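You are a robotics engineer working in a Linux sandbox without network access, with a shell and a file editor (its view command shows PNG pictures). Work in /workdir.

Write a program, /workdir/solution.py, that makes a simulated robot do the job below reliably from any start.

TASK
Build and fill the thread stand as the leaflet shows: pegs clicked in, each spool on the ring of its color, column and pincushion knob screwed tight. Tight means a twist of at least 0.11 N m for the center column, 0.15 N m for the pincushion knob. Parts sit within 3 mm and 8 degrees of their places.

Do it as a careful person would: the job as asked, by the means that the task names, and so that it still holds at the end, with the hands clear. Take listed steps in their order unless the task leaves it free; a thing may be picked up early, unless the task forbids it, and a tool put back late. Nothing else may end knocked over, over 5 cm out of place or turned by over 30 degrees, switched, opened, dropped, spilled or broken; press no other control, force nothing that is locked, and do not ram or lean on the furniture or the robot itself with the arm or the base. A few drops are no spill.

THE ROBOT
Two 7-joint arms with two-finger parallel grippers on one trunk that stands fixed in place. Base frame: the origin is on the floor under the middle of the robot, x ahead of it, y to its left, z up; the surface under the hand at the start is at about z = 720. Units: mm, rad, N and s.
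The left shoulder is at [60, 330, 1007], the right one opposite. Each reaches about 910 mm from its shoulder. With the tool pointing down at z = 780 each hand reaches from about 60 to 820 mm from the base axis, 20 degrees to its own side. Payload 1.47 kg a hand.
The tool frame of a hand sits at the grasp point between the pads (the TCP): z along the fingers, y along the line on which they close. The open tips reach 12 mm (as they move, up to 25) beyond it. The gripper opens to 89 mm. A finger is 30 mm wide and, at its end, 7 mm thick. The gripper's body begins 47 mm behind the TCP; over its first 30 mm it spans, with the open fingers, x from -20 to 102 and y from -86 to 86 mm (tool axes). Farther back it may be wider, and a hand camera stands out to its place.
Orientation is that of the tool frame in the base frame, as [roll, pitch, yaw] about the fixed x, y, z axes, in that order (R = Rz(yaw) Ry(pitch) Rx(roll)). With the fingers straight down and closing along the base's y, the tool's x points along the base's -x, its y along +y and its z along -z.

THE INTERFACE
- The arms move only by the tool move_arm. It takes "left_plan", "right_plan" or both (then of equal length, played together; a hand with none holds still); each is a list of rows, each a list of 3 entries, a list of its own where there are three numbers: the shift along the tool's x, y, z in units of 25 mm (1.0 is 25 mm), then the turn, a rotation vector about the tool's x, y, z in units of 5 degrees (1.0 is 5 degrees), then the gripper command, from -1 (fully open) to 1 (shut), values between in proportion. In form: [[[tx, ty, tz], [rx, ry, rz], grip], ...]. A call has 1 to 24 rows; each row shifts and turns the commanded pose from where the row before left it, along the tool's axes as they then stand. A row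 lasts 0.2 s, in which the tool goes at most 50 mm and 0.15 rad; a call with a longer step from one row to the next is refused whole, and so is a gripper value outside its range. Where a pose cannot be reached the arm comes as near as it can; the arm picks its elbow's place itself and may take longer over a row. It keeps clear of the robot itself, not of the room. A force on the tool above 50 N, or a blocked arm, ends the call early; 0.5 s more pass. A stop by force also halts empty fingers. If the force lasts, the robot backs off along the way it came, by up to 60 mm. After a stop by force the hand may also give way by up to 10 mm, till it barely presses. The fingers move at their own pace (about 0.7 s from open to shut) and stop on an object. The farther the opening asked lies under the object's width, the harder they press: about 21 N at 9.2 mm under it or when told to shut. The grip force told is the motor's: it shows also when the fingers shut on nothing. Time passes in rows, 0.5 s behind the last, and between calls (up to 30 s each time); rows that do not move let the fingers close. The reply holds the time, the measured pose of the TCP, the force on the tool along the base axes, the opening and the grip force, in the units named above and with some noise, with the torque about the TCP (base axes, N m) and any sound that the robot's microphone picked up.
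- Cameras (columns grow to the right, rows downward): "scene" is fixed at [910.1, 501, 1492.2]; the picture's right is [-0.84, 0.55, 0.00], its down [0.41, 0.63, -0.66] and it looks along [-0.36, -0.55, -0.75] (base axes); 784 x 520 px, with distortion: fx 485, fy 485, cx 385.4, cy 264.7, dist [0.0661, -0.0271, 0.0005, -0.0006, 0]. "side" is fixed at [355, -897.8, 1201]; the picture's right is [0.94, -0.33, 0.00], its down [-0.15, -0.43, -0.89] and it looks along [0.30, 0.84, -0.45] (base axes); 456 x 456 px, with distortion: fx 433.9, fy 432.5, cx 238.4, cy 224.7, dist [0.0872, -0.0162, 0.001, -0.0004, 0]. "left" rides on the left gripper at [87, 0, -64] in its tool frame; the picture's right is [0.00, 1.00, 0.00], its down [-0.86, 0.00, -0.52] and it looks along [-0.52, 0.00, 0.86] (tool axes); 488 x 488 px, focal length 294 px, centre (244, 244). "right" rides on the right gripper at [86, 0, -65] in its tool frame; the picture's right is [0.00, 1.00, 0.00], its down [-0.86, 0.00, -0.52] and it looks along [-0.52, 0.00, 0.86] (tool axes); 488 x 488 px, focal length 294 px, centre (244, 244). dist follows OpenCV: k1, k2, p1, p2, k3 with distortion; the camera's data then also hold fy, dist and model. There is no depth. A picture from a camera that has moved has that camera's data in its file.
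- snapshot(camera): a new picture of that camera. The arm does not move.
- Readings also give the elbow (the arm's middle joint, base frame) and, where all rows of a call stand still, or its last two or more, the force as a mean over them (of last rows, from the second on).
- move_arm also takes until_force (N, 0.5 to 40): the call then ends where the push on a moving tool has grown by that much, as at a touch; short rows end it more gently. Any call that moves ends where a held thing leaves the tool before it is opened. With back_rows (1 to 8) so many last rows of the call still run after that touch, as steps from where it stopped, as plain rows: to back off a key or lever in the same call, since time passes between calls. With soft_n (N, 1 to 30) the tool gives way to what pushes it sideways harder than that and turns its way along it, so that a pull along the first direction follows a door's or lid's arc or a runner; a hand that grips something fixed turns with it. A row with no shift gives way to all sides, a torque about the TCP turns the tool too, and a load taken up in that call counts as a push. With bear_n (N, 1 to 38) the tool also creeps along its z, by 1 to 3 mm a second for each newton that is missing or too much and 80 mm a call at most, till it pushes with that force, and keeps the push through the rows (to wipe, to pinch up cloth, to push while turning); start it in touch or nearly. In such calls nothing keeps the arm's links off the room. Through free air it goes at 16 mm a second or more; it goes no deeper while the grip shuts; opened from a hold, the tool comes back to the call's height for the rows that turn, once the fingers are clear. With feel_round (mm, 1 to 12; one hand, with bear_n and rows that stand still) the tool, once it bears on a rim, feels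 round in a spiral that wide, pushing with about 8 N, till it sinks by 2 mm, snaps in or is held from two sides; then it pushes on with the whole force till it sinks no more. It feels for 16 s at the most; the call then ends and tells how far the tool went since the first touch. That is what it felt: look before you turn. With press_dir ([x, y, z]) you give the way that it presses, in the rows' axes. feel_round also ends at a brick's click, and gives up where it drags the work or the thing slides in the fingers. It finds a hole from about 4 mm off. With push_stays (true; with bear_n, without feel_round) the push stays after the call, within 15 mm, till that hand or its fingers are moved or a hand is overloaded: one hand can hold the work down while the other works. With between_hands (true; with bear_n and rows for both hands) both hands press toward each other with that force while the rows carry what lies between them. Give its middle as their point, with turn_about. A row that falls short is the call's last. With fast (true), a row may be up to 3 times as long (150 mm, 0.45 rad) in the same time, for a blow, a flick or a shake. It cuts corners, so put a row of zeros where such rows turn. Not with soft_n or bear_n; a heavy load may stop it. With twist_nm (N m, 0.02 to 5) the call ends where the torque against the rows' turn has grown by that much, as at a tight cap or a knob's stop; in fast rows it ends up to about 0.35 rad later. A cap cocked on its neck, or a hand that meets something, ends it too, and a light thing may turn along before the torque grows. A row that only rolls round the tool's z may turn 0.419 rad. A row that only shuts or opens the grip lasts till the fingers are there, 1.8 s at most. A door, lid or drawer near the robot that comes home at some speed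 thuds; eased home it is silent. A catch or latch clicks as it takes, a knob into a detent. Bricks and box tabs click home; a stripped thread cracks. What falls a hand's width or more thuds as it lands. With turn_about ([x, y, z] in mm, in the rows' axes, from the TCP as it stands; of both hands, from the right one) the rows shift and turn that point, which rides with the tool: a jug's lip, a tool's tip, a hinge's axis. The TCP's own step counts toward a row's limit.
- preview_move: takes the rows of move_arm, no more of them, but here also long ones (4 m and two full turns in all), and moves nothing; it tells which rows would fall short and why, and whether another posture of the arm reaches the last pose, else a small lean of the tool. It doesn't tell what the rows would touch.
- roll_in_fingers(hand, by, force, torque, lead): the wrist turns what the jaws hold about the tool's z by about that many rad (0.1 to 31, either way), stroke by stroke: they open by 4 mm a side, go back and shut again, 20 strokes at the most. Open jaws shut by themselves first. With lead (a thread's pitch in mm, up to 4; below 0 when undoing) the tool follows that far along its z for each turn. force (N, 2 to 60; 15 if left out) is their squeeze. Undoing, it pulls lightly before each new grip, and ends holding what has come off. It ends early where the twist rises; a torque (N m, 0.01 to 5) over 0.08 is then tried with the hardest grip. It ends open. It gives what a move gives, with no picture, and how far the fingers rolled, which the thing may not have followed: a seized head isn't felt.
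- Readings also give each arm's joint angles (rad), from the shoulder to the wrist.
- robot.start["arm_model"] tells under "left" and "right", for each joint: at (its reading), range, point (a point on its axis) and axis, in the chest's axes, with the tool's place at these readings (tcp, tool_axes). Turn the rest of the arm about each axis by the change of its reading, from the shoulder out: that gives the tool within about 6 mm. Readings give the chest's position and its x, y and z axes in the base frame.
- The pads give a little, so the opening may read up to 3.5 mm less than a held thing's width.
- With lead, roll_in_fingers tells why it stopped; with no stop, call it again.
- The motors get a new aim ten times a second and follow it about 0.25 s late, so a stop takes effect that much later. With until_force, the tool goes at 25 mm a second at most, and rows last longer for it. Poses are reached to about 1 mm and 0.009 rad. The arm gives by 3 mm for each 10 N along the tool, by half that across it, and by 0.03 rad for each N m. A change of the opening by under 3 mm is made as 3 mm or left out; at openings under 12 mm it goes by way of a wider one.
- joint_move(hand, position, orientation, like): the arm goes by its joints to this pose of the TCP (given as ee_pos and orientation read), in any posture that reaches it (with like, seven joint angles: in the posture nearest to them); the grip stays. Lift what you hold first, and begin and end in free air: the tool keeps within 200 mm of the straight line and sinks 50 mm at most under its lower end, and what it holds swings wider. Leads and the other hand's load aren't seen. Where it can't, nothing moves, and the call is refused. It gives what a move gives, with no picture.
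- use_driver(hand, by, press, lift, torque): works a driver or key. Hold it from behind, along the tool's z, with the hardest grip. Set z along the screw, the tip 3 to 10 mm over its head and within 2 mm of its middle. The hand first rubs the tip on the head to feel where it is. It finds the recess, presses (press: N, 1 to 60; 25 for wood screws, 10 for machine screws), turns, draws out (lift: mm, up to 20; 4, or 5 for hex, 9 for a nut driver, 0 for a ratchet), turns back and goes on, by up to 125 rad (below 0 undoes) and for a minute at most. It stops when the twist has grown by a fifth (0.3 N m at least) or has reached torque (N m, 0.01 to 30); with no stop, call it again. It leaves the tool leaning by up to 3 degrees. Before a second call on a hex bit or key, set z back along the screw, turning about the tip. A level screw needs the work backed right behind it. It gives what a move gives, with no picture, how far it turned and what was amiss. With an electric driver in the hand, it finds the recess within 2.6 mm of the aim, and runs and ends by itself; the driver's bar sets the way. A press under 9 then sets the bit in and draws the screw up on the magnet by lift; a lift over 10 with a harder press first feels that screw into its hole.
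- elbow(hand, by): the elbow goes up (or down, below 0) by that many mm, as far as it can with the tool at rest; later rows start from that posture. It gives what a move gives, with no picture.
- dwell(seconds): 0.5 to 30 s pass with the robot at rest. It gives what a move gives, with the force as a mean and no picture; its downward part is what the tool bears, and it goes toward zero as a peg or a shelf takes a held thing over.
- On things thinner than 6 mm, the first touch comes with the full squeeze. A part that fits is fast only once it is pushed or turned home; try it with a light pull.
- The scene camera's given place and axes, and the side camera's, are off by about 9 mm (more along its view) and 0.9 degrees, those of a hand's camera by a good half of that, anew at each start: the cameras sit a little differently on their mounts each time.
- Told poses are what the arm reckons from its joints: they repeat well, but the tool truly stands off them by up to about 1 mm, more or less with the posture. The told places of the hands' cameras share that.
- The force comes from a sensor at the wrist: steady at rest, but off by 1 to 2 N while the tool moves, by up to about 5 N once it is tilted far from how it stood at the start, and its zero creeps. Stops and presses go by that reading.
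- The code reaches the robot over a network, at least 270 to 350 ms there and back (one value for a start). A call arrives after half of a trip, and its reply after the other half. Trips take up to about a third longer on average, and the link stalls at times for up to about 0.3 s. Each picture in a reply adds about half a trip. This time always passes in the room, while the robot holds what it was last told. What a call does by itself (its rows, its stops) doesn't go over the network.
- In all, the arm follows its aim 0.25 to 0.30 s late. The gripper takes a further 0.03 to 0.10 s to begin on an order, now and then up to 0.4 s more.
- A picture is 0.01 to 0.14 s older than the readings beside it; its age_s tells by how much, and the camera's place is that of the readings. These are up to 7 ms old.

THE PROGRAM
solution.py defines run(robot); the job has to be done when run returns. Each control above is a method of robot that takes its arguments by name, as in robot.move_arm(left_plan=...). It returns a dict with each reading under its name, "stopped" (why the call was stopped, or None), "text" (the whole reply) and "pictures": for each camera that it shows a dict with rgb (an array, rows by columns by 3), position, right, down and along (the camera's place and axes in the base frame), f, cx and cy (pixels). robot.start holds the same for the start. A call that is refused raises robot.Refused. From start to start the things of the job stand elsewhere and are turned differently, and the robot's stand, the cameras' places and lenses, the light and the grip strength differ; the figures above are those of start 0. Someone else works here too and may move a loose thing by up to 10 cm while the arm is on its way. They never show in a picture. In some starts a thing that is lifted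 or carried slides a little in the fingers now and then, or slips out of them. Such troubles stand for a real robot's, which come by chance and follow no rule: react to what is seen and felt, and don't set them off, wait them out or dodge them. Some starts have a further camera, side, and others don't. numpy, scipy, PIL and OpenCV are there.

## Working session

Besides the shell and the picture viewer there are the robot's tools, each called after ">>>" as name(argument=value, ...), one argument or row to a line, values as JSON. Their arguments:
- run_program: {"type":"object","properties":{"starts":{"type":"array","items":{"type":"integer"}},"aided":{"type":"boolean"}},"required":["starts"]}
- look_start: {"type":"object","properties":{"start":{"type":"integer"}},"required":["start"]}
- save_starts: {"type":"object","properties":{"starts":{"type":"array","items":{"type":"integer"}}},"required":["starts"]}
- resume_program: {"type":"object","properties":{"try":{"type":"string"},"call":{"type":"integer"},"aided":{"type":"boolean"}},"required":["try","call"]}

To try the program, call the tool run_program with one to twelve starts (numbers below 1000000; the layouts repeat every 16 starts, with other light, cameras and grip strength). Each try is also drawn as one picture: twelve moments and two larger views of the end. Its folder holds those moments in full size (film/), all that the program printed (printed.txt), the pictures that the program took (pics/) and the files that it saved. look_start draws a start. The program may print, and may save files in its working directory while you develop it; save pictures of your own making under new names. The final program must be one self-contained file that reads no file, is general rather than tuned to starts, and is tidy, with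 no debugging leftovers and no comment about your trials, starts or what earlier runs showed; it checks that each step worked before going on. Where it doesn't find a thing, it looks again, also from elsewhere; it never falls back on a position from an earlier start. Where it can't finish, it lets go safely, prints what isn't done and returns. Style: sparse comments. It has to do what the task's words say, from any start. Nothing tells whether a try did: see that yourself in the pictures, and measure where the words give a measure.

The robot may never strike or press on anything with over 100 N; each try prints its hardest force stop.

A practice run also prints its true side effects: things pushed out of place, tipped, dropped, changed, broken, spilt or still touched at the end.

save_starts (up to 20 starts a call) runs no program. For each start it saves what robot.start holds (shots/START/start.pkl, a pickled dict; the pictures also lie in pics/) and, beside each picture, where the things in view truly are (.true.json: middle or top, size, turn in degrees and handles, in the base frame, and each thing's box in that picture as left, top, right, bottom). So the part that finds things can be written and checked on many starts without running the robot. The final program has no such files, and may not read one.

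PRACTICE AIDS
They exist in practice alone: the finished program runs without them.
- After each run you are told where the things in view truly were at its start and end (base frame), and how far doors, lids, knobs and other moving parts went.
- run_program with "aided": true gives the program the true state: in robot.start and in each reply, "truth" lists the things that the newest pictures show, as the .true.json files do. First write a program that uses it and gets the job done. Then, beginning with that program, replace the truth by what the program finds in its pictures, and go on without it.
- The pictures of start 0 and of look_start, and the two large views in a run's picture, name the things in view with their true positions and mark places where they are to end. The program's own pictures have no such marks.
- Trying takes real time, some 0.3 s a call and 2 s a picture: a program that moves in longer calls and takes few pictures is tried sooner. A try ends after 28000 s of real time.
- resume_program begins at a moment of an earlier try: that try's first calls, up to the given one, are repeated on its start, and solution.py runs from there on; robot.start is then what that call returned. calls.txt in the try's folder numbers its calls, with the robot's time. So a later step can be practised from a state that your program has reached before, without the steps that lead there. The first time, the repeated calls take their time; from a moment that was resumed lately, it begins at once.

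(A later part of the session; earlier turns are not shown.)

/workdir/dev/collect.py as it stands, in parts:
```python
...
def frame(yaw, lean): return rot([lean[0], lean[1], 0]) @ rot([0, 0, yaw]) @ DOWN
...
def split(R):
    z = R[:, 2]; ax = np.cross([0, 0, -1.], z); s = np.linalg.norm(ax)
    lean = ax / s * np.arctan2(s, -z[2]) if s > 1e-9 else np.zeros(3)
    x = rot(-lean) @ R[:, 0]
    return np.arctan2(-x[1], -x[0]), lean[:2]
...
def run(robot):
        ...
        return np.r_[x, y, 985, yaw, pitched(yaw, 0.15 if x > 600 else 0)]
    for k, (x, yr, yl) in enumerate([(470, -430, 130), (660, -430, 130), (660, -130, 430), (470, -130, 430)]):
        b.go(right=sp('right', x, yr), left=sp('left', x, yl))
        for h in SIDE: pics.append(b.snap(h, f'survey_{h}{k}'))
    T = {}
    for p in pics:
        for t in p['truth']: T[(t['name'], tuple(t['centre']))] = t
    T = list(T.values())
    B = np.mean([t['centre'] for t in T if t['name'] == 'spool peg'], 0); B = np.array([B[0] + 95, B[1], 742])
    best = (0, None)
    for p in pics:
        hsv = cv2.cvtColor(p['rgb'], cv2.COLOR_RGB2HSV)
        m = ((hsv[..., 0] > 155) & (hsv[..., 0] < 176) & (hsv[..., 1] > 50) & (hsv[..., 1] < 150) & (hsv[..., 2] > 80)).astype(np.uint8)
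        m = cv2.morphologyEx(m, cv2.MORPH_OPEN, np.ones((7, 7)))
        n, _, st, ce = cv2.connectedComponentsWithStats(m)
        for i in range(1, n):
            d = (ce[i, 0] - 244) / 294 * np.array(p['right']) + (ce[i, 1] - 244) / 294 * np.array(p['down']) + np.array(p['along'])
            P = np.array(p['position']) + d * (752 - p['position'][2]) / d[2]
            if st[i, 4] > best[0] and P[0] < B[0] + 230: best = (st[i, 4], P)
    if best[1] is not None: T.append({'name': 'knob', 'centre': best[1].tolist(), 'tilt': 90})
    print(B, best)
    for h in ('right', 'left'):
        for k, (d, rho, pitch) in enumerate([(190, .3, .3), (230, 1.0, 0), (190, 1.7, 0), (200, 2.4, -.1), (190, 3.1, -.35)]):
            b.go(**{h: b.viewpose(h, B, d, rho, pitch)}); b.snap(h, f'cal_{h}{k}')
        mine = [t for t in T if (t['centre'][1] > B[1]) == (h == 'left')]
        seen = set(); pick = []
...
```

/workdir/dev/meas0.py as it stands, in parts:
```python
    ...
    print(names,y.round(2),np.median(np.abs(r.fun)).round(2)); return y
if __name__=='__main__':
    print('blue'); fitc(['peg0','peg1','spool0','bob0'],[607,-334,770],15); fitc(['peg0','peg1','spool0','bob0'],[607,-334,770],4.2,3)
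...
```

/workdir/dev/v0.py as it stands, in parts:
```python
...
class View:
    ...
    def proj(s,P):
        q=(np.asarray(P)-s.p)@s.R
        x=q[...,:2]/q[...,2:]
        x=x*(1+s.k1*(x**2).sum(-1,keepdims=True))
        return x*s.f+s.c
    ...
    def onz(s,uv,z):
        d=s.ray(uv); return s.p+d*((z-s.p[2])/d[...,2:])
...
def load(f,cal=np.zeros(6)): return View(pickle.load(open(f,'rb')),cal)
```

View /workdir/tmp/a.png

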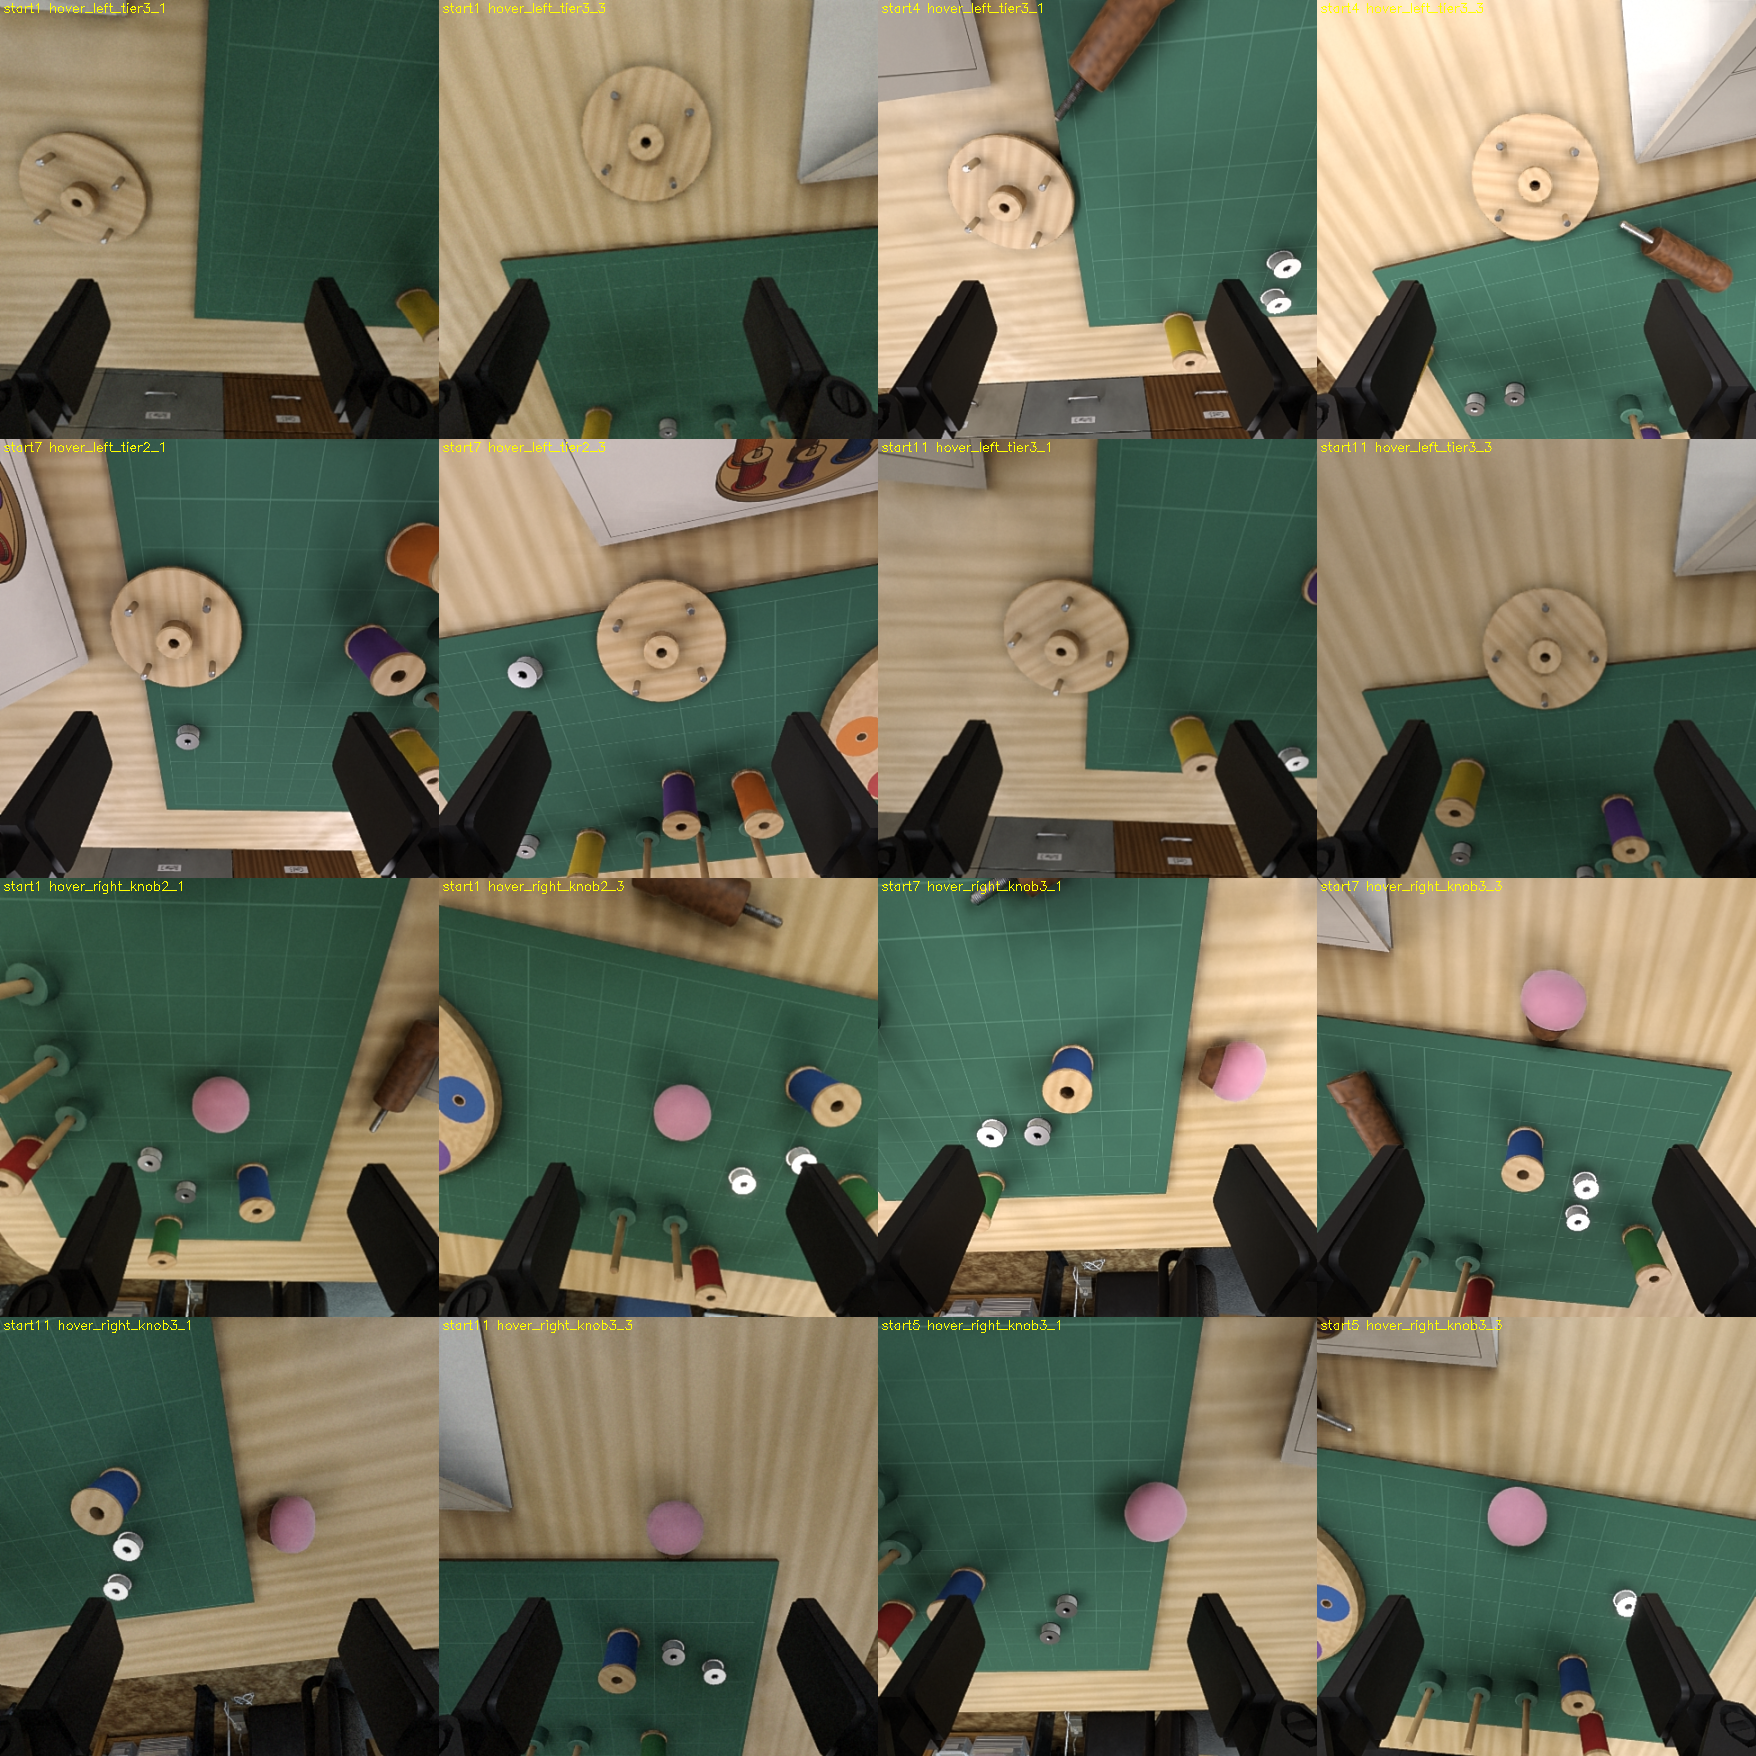

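View /workdir/tmp/b.png

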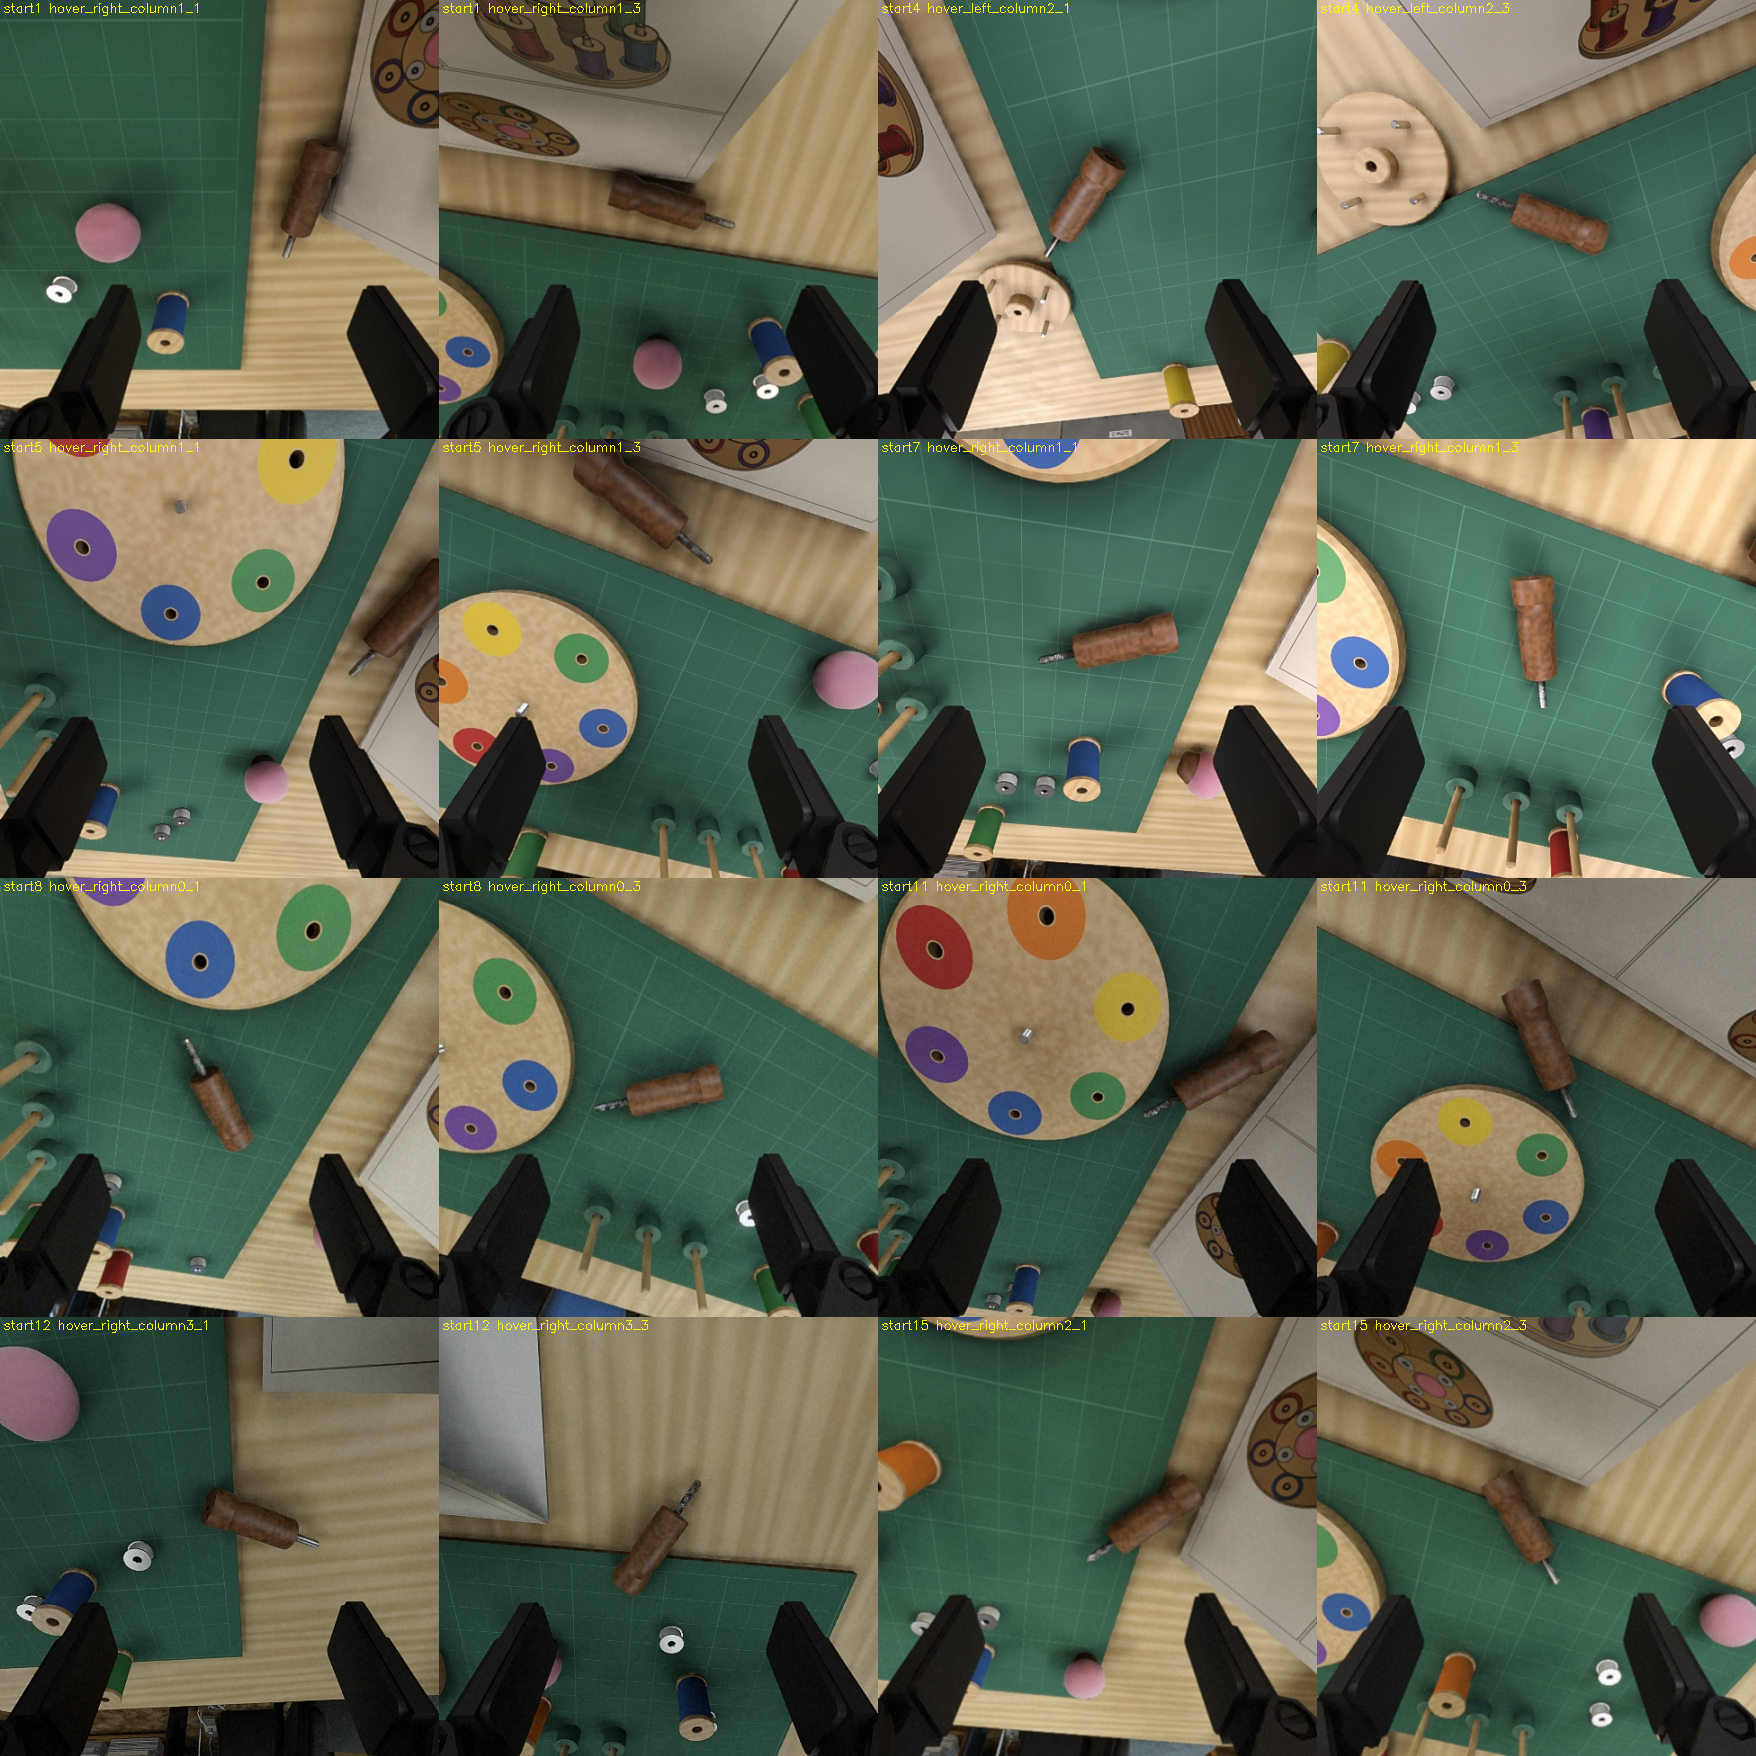

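```bash
cd /workdir; cat > dev/crops.py <<'E'
import sys, pickle, glob, numpy as np, cv2
sys.path.insert(0,'dev')
from v0 import *
def crop(f,P,half,size=290):
    v=load(f); u=v.proj(P); d=np.linalg.norm(v.p-P); s=half*294/d
    M=np.array([[size/2/s,0,size/2-u[0]*size/2/s],[0,size/2/s,size/2-u[1]*size/2/s]])
    im=cv2.warpAffine(v.rgb[...,::-1].copy(),M,(size,size),flags=cv2.INTER_CUBIC)
    cv2.putText(im,f.split('/')[-2].split('_')[-1]+' '+f.split('/')[-1][6:-4],(3,12),0,.4,(0,255,255),1)
    return im
ims=[]
for kind,half,n,cond in [('spool',38,12,lambda t:t['tilt']>3),('bobbin',20,6,lambda t:True)]:
    k=0
    for f in sorted(glob.glob(f'runs/005*/hover*{kind}*.pkl')):
        p=pickle.load(open(f,'rb')); v=View(p)
        ts=[t for t in p['truth'] if kind in t['name']]
        if not ts: continue
        t=min(ts,key=lambda t:np.linalg.norm(v.proj(t['centre'])-244))
        if cond(t) and k<n and np.linalg.norm(v.proj(t['centre'])-244)<60: ims.append(crop(f,np.array(t['centre'],float),half)); k+=1
for f,uv in [('7/hover_right_knob3_1',(394,214)),('7/hover_right_knob3_3',(262,140)),('11/hover_right_knob3_1',(320,230)),('7/hover_right_column1_1',(358,370)),('1/hover_left_tier3_1',(95,210)),('7/hover_left_tier2_1',(195,210))]:
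    f='runs/005_start'+f+'.pkl'; v=load(f); ims.append(crop(f,v.onz(uv,740),50 if 'tier' in f else 32))
while len(ims)%6: ims.append(ims[0]*0)
cv2.imwrite('tmp/a.png',np.vstack([np.hstack(ims[i:i+6]) for i in range(0,len(ims),6)]))
E
python3 dev/crops.py
```

```text
(no output)
```

View /workdir/tmp/a.png

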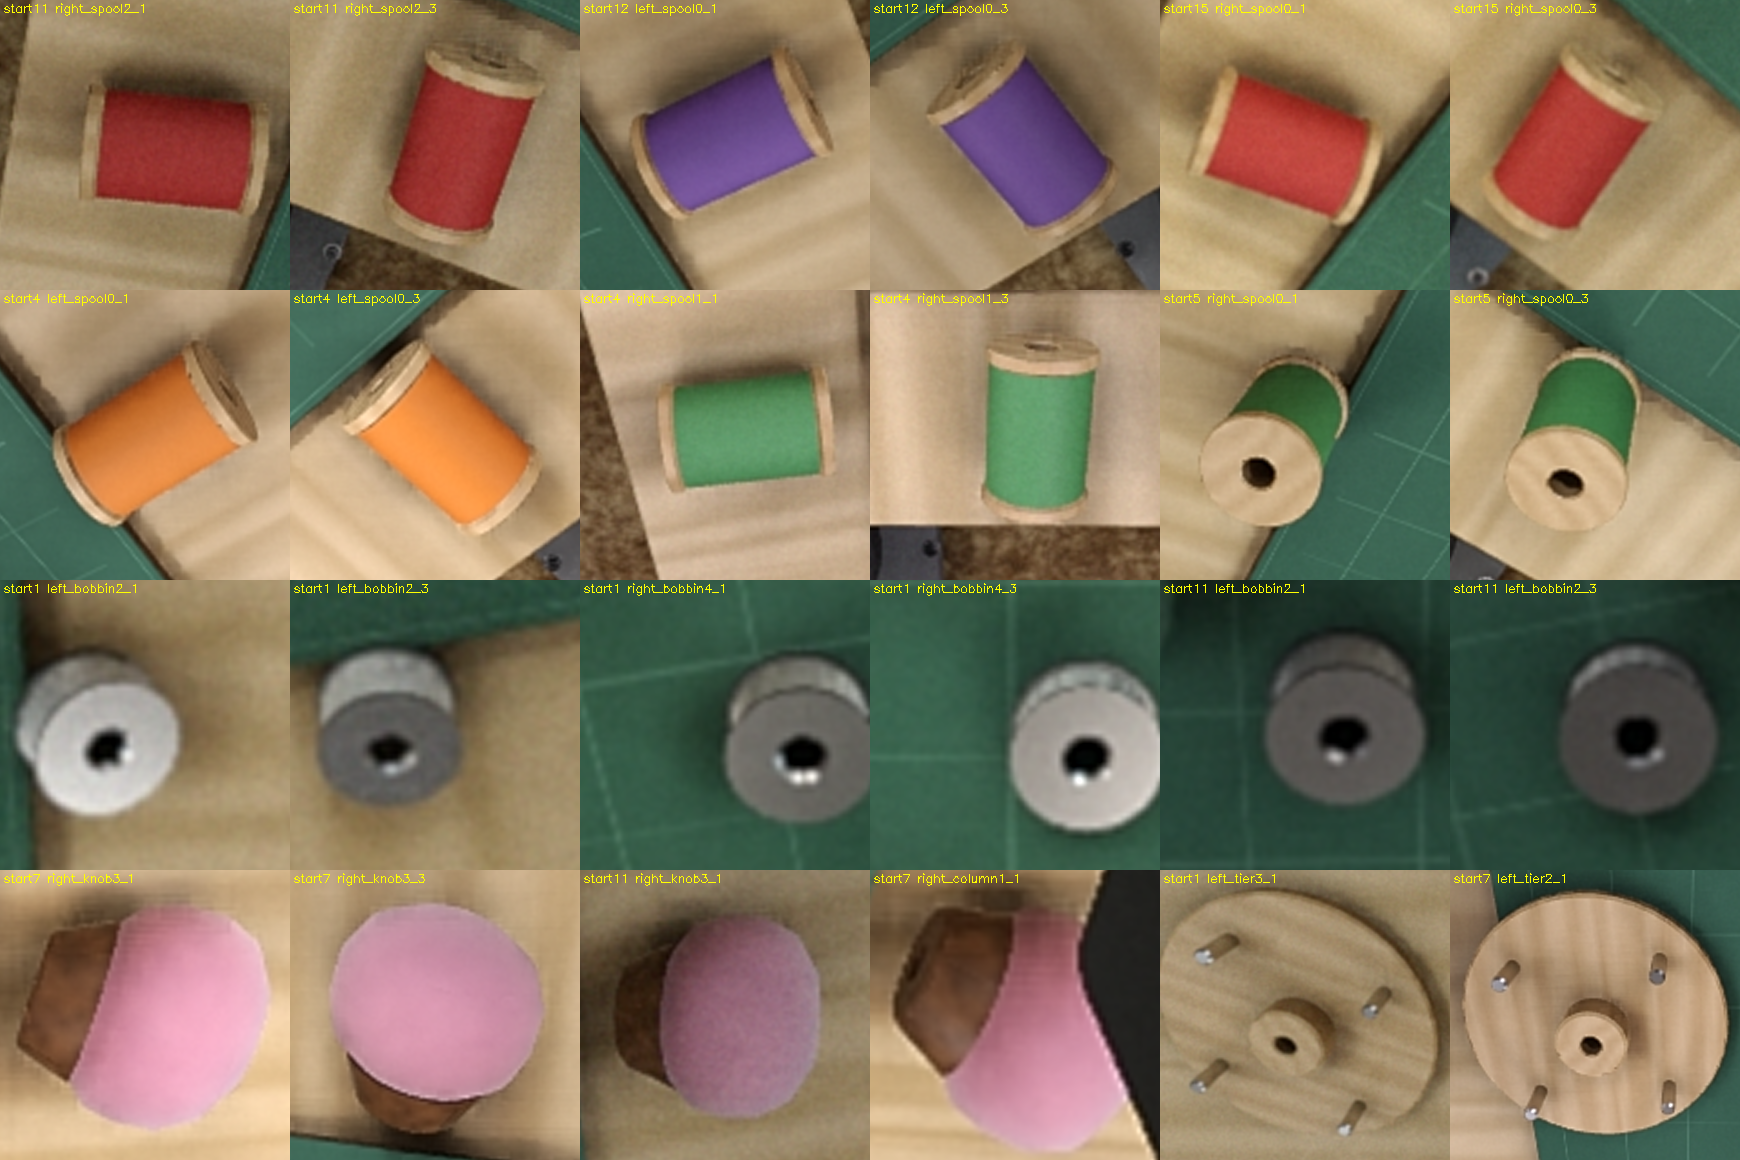

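```bash
mkdir -p /workdir/src; cd /workdir; cat > src/a_head.py <<'E'
"""Builds and fills the thread stand with two arms, guided by the hand cameras and by touch."""
import itertools
from dataclasses import dataclass

import cv2
import numpy as np
from scipy.optimize import least_squares
from scipy.spatial.transform import Rotation

UP = np.array([0.0, 0.0, 1.0])


def rot(vector):
    return Rotation.from_rotvec(vector).as_matrix()


def unit(v):
    return v / np.maximum(np.linalg.norm(v, axis=-1, keepdims=True), 1e-9)


def wrap(angle, period=2 * np.pi):
    return (angle + period / 2) % period - period / 2


def heading(angle):
    return np.array([np.cos(angle), np.sin(angle), 0.0])


def swing(a, b):
    """Shortest rotation vector that takes the direction a to b."""
    normal = np.cross(a, b)
    return unit(normal) * np.arctan2(np.linalg.norm(normal), a @ b)


def between(a, b):
    return np.arctan2(np.linalg.norm(np.cross(a, b)), a @ b)


@dataclass
class Pose:
    p: np.ndarray
    R: np.ndarray

    def __call__(self, points):
        return np.asarray(points, float) @ self.R.T + self.p

    def __matmul__(self, other):
        return Pose(self(other.p), self.R @ other.R)

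    def inverse(self):
        return Pose(-self.p @ self.R, self.R.T)

    def local(self, points):
        return (points - self.p) @ self.R

    def shifted(self, by):
        return Pose(self.p + by, self.R)

    def turned(self, vector, about):
        Q = rot(vector)
        return Pose(about + Q @ (self.p - about), Q @ self.R)

    @property
    def axis(self):
        return self.R[:, 2]

    @property
    def tilt(self):
        return between(self.axis, UP)

    @property
    def yaw(self):
        x = rot(swing(self.axis, UP)) @ self.R[:, 0]
        return np.arctan2(x[1], x[0])


def standing(p, yaw=0.0):
    return Pose(np.array(p, float), rot(UP * yaw))


E
cat > src/b_models.py <<'E'
# ---------------------------------------------------------------- the parts

COLORS = ["yellow", "orange", "red", "purple", "blue", "green"]


class Solid:
    """A turned shape. The profile runs (radius, height, material from there on) from its underside to its top."""

    def __init__(self, profile, at=(0.0, 0.0), smooth=()):
        self.r, self.h = np.array([node[:2] for node in profile], float).T
        self.materials = [node[2] for node in profile]
        self.at = np.array([*at, 0.0])
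        self.rims = [i for i in range(len(profile)) if i not in smooth and self.r[i] > 0]

    def radius(self, h):
        return np.interp(h, self.h + 1e-6 * np.arange(len(self.h)), self.r, left=-1, right=-1)

    def contains(self, points, margin):
        q = points - self.at
        rho, h = np.hypot(q[..., 0], q[..., 1]), q[..., 2]
        return rho < np.minimum(self.radius(h - margin), self.radius(h + margin)) - margin

    def stretches(self):
        for i in range(len(self.r) - 1):
            dr, dh = self.r[i + 1] - self.r[i], self.h[i + 1] - self.h[i]
            yield self.r[i], self.h[i], dr, dh, np.hypot(dr, dh), self.materials[i]

    def ring(self, r, h, angles):
        return self.at + np.stack(np.broadcast_arrays(r * np.cos(angles), r * np.sin(angles), h), -1)

    def outline(self, eye, step):
        """Points and tangents of the rims and silhouettes, as seen from the eye."""
        for i in self.rims:
            angles = np.linspace(0, 2 * np.pi, max(10, int(6.3 * self.r[i] / step)), endpoint=False)
            yield self.ring(self.r[i], self.h[i], angles), self.ring(1, 0, angles + np.pi / 2) - self.at
        x, y, z = eye - self.at
        for r, h, dr, dh, length, _ in self.stretches():
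            cosine = (r + dr * (z - h) / dh) / max(np.hypot(x, y), 1e-6) if dh else 2
            if abs(cosine) < 1 and length > 2:
                count = max(1, int(length / step))
                t = (np.arange(count) + 0.5) / count
                for angle in np.arctan2(y, x) + np.array([-1, 1]) * np.arccos(cosine):
                    along = (dr * heading(angle) + dh * UP) / length
                    yield self.ring(r + t * dr, h + t * dh, angle), np.tile(along, (count, 1))

    def skin(self, step):
        """Points, normals and materials all over the surface."""
        for r, h, dr, dh, length, material in self.stretches():
            count = max(1, round(length / step))
            for t in (np.arange(count) + 0.5) / count:
                angles = np.linspace(0, 2 * np.pi, max(6, int(6.3 * (r + t * dr) / step)), endpoint=False)
                normals = (self.ring(dh, -dr, angles + t) - self.at) / length
                yield self.ring(r + t * dr, h + t * dh, angles + t), normals, [material] * len(angles)


class Model:
    def __init__(self, kind, *solids, color=None, step=3.0):
        self.kind, self.solids, self.color, self.step = kind, solids, color, step
        self.height = max(s.h.max() for s in solids)
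        self.radius = solids[0].r.max()
        self.middle = UP * self.height / 2
        self.size = np.hypot(self.radius, self.height / 2)
        points, normals, materials = zip(*(piece for s in solids for piece in s.skin(step)))
        self.points, self.normals = np.vstack(points), np.vstack(normals)
        self.materials = np.concatenate(materials)
        angles = np.linspace(0, 2 * np.pi, 24, endpoint=False)
        self.hull = np.vstack([self.points] + [s.ring(r, h, angles) for s in solids for r, h in zip(s.r, s.h)])

    def hides(self, points, eye):
        """Whether the model stands between the eye and each point, all in its own frame."""
        rays = unit(eye - points)
        reach = np.linalg.norm(points - self.middle, axis=1).max() + self.size
        depths = np.r_[0.8, 1.6, np.arange(2.5, min(reach, 200), 2.5)]
        probes = points[:, None] + rays[:, None] * depths[:, None]
        return np.any([s.contains(probes, 0.15).any(1) for s in self.solids if s.h[-1] > s.h[0]], 0)

    def outline(self, eye, step):
        points, tangents = map(np.vstack, zip(*(piece for s in self.solids for piece in s.outline(eye, step))))
        seen = ~self.hides(points, eye)
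        return points[seen], tangents[seen]


def spool(color):
    return Model("spool", Solid([(4.1, 0, "wood"), (15, 0, "wood"), (15, 3, "wood"), (13.7, 3, color),
                                 (13.7, 41, "wood"), (15, 41, "wood"), (15, 44, "wood"), (4.1, 44, "wood")]),
                 color=color)


BASE_HEIGHT, RING_PITCH, PIN_PITCH = 16.0, 62.3, 33.0
RING_ANGLES = {color: i * np.pi / 3 for i, color in enumerate(COLORS)}
PIN_ANGLES = np.arange(4) * np.pi / 2
E
cat > src/c_view.py <<'E'
# ---------------------------------------------------------------- pictures

class View:
    """One picture of a hand camera."""

    def __init__(self, picture, mount=np.zeros(6)):
        self.rgb = picture["rgb"]
        self.f, self.centre = picture["f"], np.array([picture["cx"], picture["cy"]])
        u, _, vt = np.linalg.svd(np.array([picture["right"], picture["down"], picture["along"]], float).T)
        self.told = Pose(np.array(picture["position"], float), u @ vt)
        self.correct(mount)
        self.smooth = cv2.GaussianBlur(np.sqrt(self.rgb.astype(np.float32) + 8), (0, 0), 0.7)

    def correct(self, mount):
        self.camera = self.told @ Pose(mount[:3], rot(mount[3:6]))

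    def project(self, points):
        q = self.camera.local(points)
        return q[..., :2] / np.maximum(q[..., 2:], 1) * self.f + self.centre

    def inside(self, pixels, margin=3):
        return ((pixels > margin) & (pixels < np.array(self.rgb.shape[1::-1]) - 1 - margin)).all(-1)

    def normals(self, points, tangents):
        return unit((np.cross(points - self.camera.p, tangents) @ self.camera.R)[:, :2])

    def edges(self, pixels, normals, reach):
        """The offset to the best edge along each normal, and its contrast."""
        t = np.arange(-reach - 1.5, reach + 1.6, 0.5)
        at = (pixels[:, None] + t[:, None] * normals[:, None]).astype(np.float32)
        profile = cv2.remap(self.smooth, at[..., 0], at[..., 1], cv2.INTER_LINEAR, borderMode=cv2.BORDER_REPLICATE)
        slope = np.linalg.norm(profile[:, 4:] - profile[:, :-4], axis=-1)
        before, here, after = slope[:, :-2], slope[:, 1:-1], slope[:, 2:]
        merit = np.sqrt(here) * ((here >= before) & (here > after)) / (1 + (t[3:-3] / reach) ** 2)
        best = (np.arange(len(pixels)), merit.argmax(1))
        nudge = 0.25 * (before - after)[best] / np.minimum((before - 2 * here + after)[best], -1e-6)
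        return t[3:-3][best[1]] + np.clip(nudge, -0.3, 0.3), here[best] * (merit[best] > 0)
E
cat > dev/shape.py <<'E'
import sys, pickle, glob, os
import numpy as np
for f in ('a_head','b_models','c_view'): exec(open(f'/workdir/src/{f}.py').read())
def load(f,m=np.zeros(6)):
    p=pickle.load(open(f,'rb')); v=View(p,m); v.truth=p.get('truth'); v.name=f; return v
def ringpts(B,n=40):
    a=np.linspace(0,2*np.pi,n,endpoint=False); P=[];T=[]
    for k in range(6):
        P.append(B[4]*heading(k*np.pi/3)+B[5]*np.c_[np.cos(a),np.sin(a),0*a]); T.append(np.c_[-np.sin(a),np.cos(a),0*a])
    P=np.vstack(P);T=np.vstack(T); Q=rot(UP*B[3]); return P@Q.T+B[:3],T@Q.T
def calib(run,h):
    V=[load(f'{run}/cal_{h}{k}.pkl') for k in range(5)]
    T={tuple(t['centre']) for f in glob.glob(run+'/survey*.pkl') for t in pickle.load(open(f,'rb'))['truth'] if t['name']=='spool peg'}
    B=np.mean(list(T),0); x=np.r_[np.zeros(6),B[0]+95,B[1],742,np.pi/6,62.3,19.38]
    keep=np.linalg.norm(ringpts(np.r_[0,0,0,0,62.3,19.38])[0],axis=1)<75
    cen=lambda y: np.array([y[6:9]+62.3*heading(y[9]+k*np.pi/3) for k in range(6)])
    obs=[]
    for v in V:
        g=v.smooth.sum(-1); dog=cv2.GaussianBlur(g,(0,0),2.5)-cv2.GaussianBlur(g,(0,0),7); o=[]
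        for u in v.project(cen(x)):
            u=np.clip(np.round(u).astype(int),19,468); w=dog[u[1]-18:u[1]+19,u[0]-18:u[0]+19]
            j=np.unravel_index(w.argmin(),w.shape); o.append([u[0]-18+j[1],u[1]-18+j[0]])
        obs.append(np.array(o))
    x0=x.copy()
    def r0(y):
        out=[]
        for v,o in zip(V,obs): v.correct(y); out.append((v.project(cen(y))-o).ravel())
        return np.r_[np.concatenate(out),(y-x0)[[8,10,11]]]
    x=least_squares(r0,x,loss='cauchy').x
    for it in range(3):
        obs=[]
        for v in V:
            v.correct(x); P,T=ringpts(x[6:]); uv=v.project(P); n=v.normals(P,T); d,g=v.edges(uv,n,3)
            obs.append((uv+d[:,None]*n,n*(keep&v.inside(uv))[:,None]))
        def r1(y):
            P,_=ringpts(y[6:]); out=[]
            for v,(e,n) in zip(V,obs): v.correct(y); out.append(((v.project(P)-e)*n).sum(1))
            return np.r_[np.concatenate(out),(y[10]-62.3)*1e-2]
        r=least_squares(r1,x,loss='soft_l1',f_scale=.3); x=r.x
    print(run[-7:],h,x[:3].round(1),np.degrees(x[3:6]).round(2),(x[6:9]-x0[6:9]).round(2),np.degrees(x[9]).round(2),x[10:].round(2),np.abs(r.fun).mean().round(3))
    return x
if __name__=='__main__':
    C={}
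    for run in sorted(glob.glob('runs/005*')):
        for h in ('left','right'): C[run,h]=calib(run,h)
    pickle.dump(C,open('tmp/cals.pkl','wb'))
E
python3 dev/shape.py
```

```text
_start1 left [ 4.3 -2.6 -9.7] [-0.55  0.63  0.05] [ 0.95 -0.02  0.19] 30.27 [63.17 19.5 ] 0.119
_start1 right [-11.   -2.7   0.6] [ 0.05  0.11 -0.38] [ 0.03  1.15 -0.92] 30.35 [62.18 19.23] 0.09
start11 left [-4.9 -0.6  4.5] [-0.3   0.   -0.37] [-0.69 -0.79  0.07] 30.44 [62.   19.17] 0.103
start11 right [-3.6  0.8  8.5] [ 0.36 -0.34 -0.09] [ 1.81 -1.58 -0.08] 30.05 [61.07 18.95] 0.108
start12 left [-2.4 -0.8  0.5] [-0.71  0.44 -0.18] [-1.1  -1.42  0.34] 30.03 [62.27 19.31] 0.088
start12 right [-0.5 -2.8  0.9] [-0.45 -0.06  0.54] [ 0.17 -1.71 -0.1 ] 29.59 [62.78 19.57] 0.089
start15 left [ 0.  -1.5 -5.9] [-0.56  0.63 -0.56] [ 0.66 -0.92  0.54] 31.04 [64.09 19.78] 0.174
start15 right [ 5.7 -0.7 -4.2] [-0.02  0.32  0.32] [ 1.1   0.12 -0.49] 30.06 [62.68 19.34] 0.108
_start4 left [-0.2 -0.3  1.6] [-0.09 -0.31  0.39] [-1.11 -0.51  0.63] 30.03 [62.16 19.3 ] 0.08
_start4 right [-4.   1.8 -5.8] [ 0.02 -0.39  0.1 ] [ 0.08 -1.25 -0.32] 29.88 [62.13 19.27] 0.082
_start5 left [ -1.4  -3.4 -10.4] [-0.31 -0.32  0.3 ] [-1.1  -0.81 -0.44] 29.68 [62.28 19.32] 0.085
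_start5 right [ 6.5 -1.2 -2.5] [-0.64 -0.16  0.75] [ 0.11 -1.98 -0.85] 29.49 [62.7  19.45] 0.095
_start7 left [-0.4  3.3  6. ] [-0.37 -0.27 -0.2 ] [-0.63 -1.61 -0.3 ] 30.06 [62.76 19.48] 0.121
_start7 right [-0.6  6.6 12.9] [-0.06 -0.02 -0.38] [0.86 0.31 0.69] 30.64 [61.54 19.13] 0.087
_start8 left [ -2.    0.9 -13. ] [ 0.09  0.57 -0.31] [-0.22 -0.21  0.08] 30.07 [62.8  19.41] 0.11
_start8 right [ 3.  -1.  -3.9] [-0.42  0.53 -0.44] [-0.87  0.37 -0.43] 30.55 [62.28 19.27] 0.086
```

```bash
cd /workdir; cat > dev/cal1.py <<'E'
import sys; sys.path.insert(0,'dev')
from shape import *
C=pickle.load(open('tmp/cals.pkl','rb')); D={}
keep=np.linalg.norm(ringpts(np.r_[0,0,0,0,62.3,19.38])[0],axis=1)<75
for (run,h),x in C.items():
    V=[load(f'{run}/cal_{h}{k}.pkl') for k in range(5)]+[load(f'{run}/survey_{h}{k}.pkl') for k in range(4)]
    f0=V[0].f; s=''
    for wf,wp in ((1e3,1e-2),(1e-3,1e-2),(1e3,1e3)):
      y=np.r_[x,0]
      for it in range(4):
        obs=[]
        for v in V:
            v.correct(y); P,T=ringpts(y[6:]); uv=v.project(P); n=v.normals(P,T); d,g=v.edges(uv,n,3)
            obs.append((uv+d[:,None]*n,n*(keep&v.inside(uv)&(g>.5))[:,None]))
        def r1(y):
            P,_=ringpts(y[6:]); out=[]
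            for v,(e,n) in zip(V,obs): v.correct(y); v.f=f0+y[12]; out.append(((v.project(P)-e)*n).sum(1))
            return np.r_[np.concatenate(out),(y[10]-62.3)*wp,y[12]*wf]
        y[10]=62.3 if wp>1 else y[10]
        r=least_squares(r1,y,loss='soft_l1',f_scale=.3); y=r.x
      s+=' | cz %.1f z %.2f pitch %.2f r %.2f df %.1f e %.3f'%(y[2],y[8],y[10],y[11],y[12],np.abs(r.fun[r.fun!=0]).mean())
    D[run,h]=y
    print(run[-7:],h[0],f0,s)
pickle.dump(D,open('tmp/cals2.pkl','wb'))
E
python3 dev/cal1.py
```

```text
_start1 l 293.8  | cz -6.6 z 742.38 pitch 62.10 r 19.15 df 0.0 e 0.194 | cz -6.8 z 742.36 pitch 62.12 r 19.15 df 0.3 e 0.194 | cz -7.0 z 742.30 pitch 62.30 r 19.22 df 0.0 e 0.200
_start1 r 293.8  | cz 1.2 z 741.21 pitch 61.96 r 19.14 df 0.0 e 0.145 | cz 0.5 z 741.17 pitch 62.02 r 19.16 df 0.9 e 0.144 | cz 0.5 z 741.07 pitch 62.30 r 19.25 df 0.0 e 0.165
start11 l 293.8  | cz 4.0 z 741.98 pitch 62.14 r 19.19 df -0.0 e 0.177 | cz 4.8 z 742.04 pitch 62.09 r 19.17 df -1.0 e 0.174 | cz 3.7 z 741.91 pitch 62.30 r 19.24 df 0.0 e 0.178
start11 r 293.8  | cz 5.4 z 741.82 pitch 62.10 r 19.25 df -0.0 e 0.156 | cz 5.8 z 741.84 pitch 62.07 r 19.24 df -0.5 e 0.156 | cz 5.0 z 741.72 pitch 62.30 r 19.32 df 0.0 e 0.166
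start12 l 293.8  | cz 1.0 z 742.43 pitch 62.06 r 19.23 df 0.0 e 0.145 | cz 0.7 z 742.42 pitch 62.08 r 19.24 df 0.4 e 0.145 | cz 0.4 z 742.34 pitch 62.30 r 19.31 df 0.0 e 0.159
start12 r 293.8  | cz 2.9 z 741.93 pitch 62.12 r 19.36 df -0.0 e 0.138 | cz 3.0 z 741.94 pitch 62.11 r 19.35 df -0.1 e 0.138 | cz 2.5 z 741.88 pitch 62.30 r 19.42 df 0.0 e 0.146
start15 l 293.8  | cz -0.6 z 742.99 pitch 62.25 r 19.18 df -0.0 e 0.268 | cz -0.4 z 743.00 pitch 62.23 r 19.17 df -0.2 e 0.268 | cz -0.7 z 742.95 pitch 62.30 r 19.20 df 0.0 e 0.269
start15 r 293.8  | cz -3.0 z 741.88 pitch 62.16 r 19.16 df 0.0 e 0.199 | cz -3.8 z 741.79 pitch 62.22 r 19.18 df 1.1 e 0.193 | cz -3.2 z 741.76 pitch 62.30 r 19.21 df 0.0 e 0.200
_start4 l 293.8  | cz 1.7 z 742.80 pitch 62.06 r 19.26 df -0.0 e 0.136 | cz 2.0 z 742.85 pitch 62.04 r 19.25 df -0.3 e 0.136 | cz 1.4 z 742.45 pitch 62.30 r 19.34 df 0.0 e 0.149
_start4 r 293.8  | cz -5.1 z 741.54 pitch 61.98 r 19.21 df 0.0 e 0.129 | cz -5.4 z 741.52 pitch 62.00 r 19.22 df 0.3 e 0.130 | cz -5.8 z 741.41 pitch 62.30 r 19.32 df 0.0 e 0.152
_start5 l 293.8  | cz -9.6 z 741.76 pitch 62.00 r 19.22 df 0.0 e 0.148 | cz -9.9 z 741.73 pitch 62.03 r 19.23 df 0.3 e 0.150 | cz -10.3 z 741.50 pitch 62.30 r 19.32 df 0.0 e 0.170
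_start5 r 293.8  | cz -0.1 z 740.99 pitch 62.02 r 19.22 df 0.0 e 0.166 | cz -0.3 z 740.99 pitch 62.04 r 19.23 df 0.2 e 0.165 | cz -0.8 z 740.93 pitch 62.30 r 19.32 df 0.0 e 0.178
_start7 l 293.8  | cz 7.9 z 742.05 pitch 62.01 r 19.23 df 0.0 e 0.182 | cz 7.5 z 742.03 pitch 62.05 r 19.24 df 0.4 e 0.181 | cz 7.2 z 741.94 pitch 62.30 r 19.33 df 0.0 e 0.193
_start7 r 293.8  | cz 12.3 z 742.07 pitch 61.95 r 19.24 df 0.0 e 0.199 | cz 10.8 z 741.77 pitch 62.11 r 19.29 df 2.0 e 0.188 | cz 11.7 z 741.61 pitch 62.30 r 19.36 df 0.0 e 0.217
_start8 l 293.8  | cz -11.0 z 742.19 pitch 62.19 r 19.20 df -0.0 e 0.158 | cz -10.8 z 742.20 pitch 62.18 r 19.20 df -0.2 e 0.158 | cz -11.2 z 742.15 pitch 62.30 r 19.24 df 0.0 e 0.160
_start8 r 293.8  | cz -3.3 z 741.92 pitch 61.97 r 19.16 df 0.0 e 0.185 | cz -5.3 z 741.70 pitch 62.09 r 19.20 df 2.8 e 0.175 | cz -3.9 z 741.66 pitch 62.30 r 19.27 df 0.0 e 0.201
```

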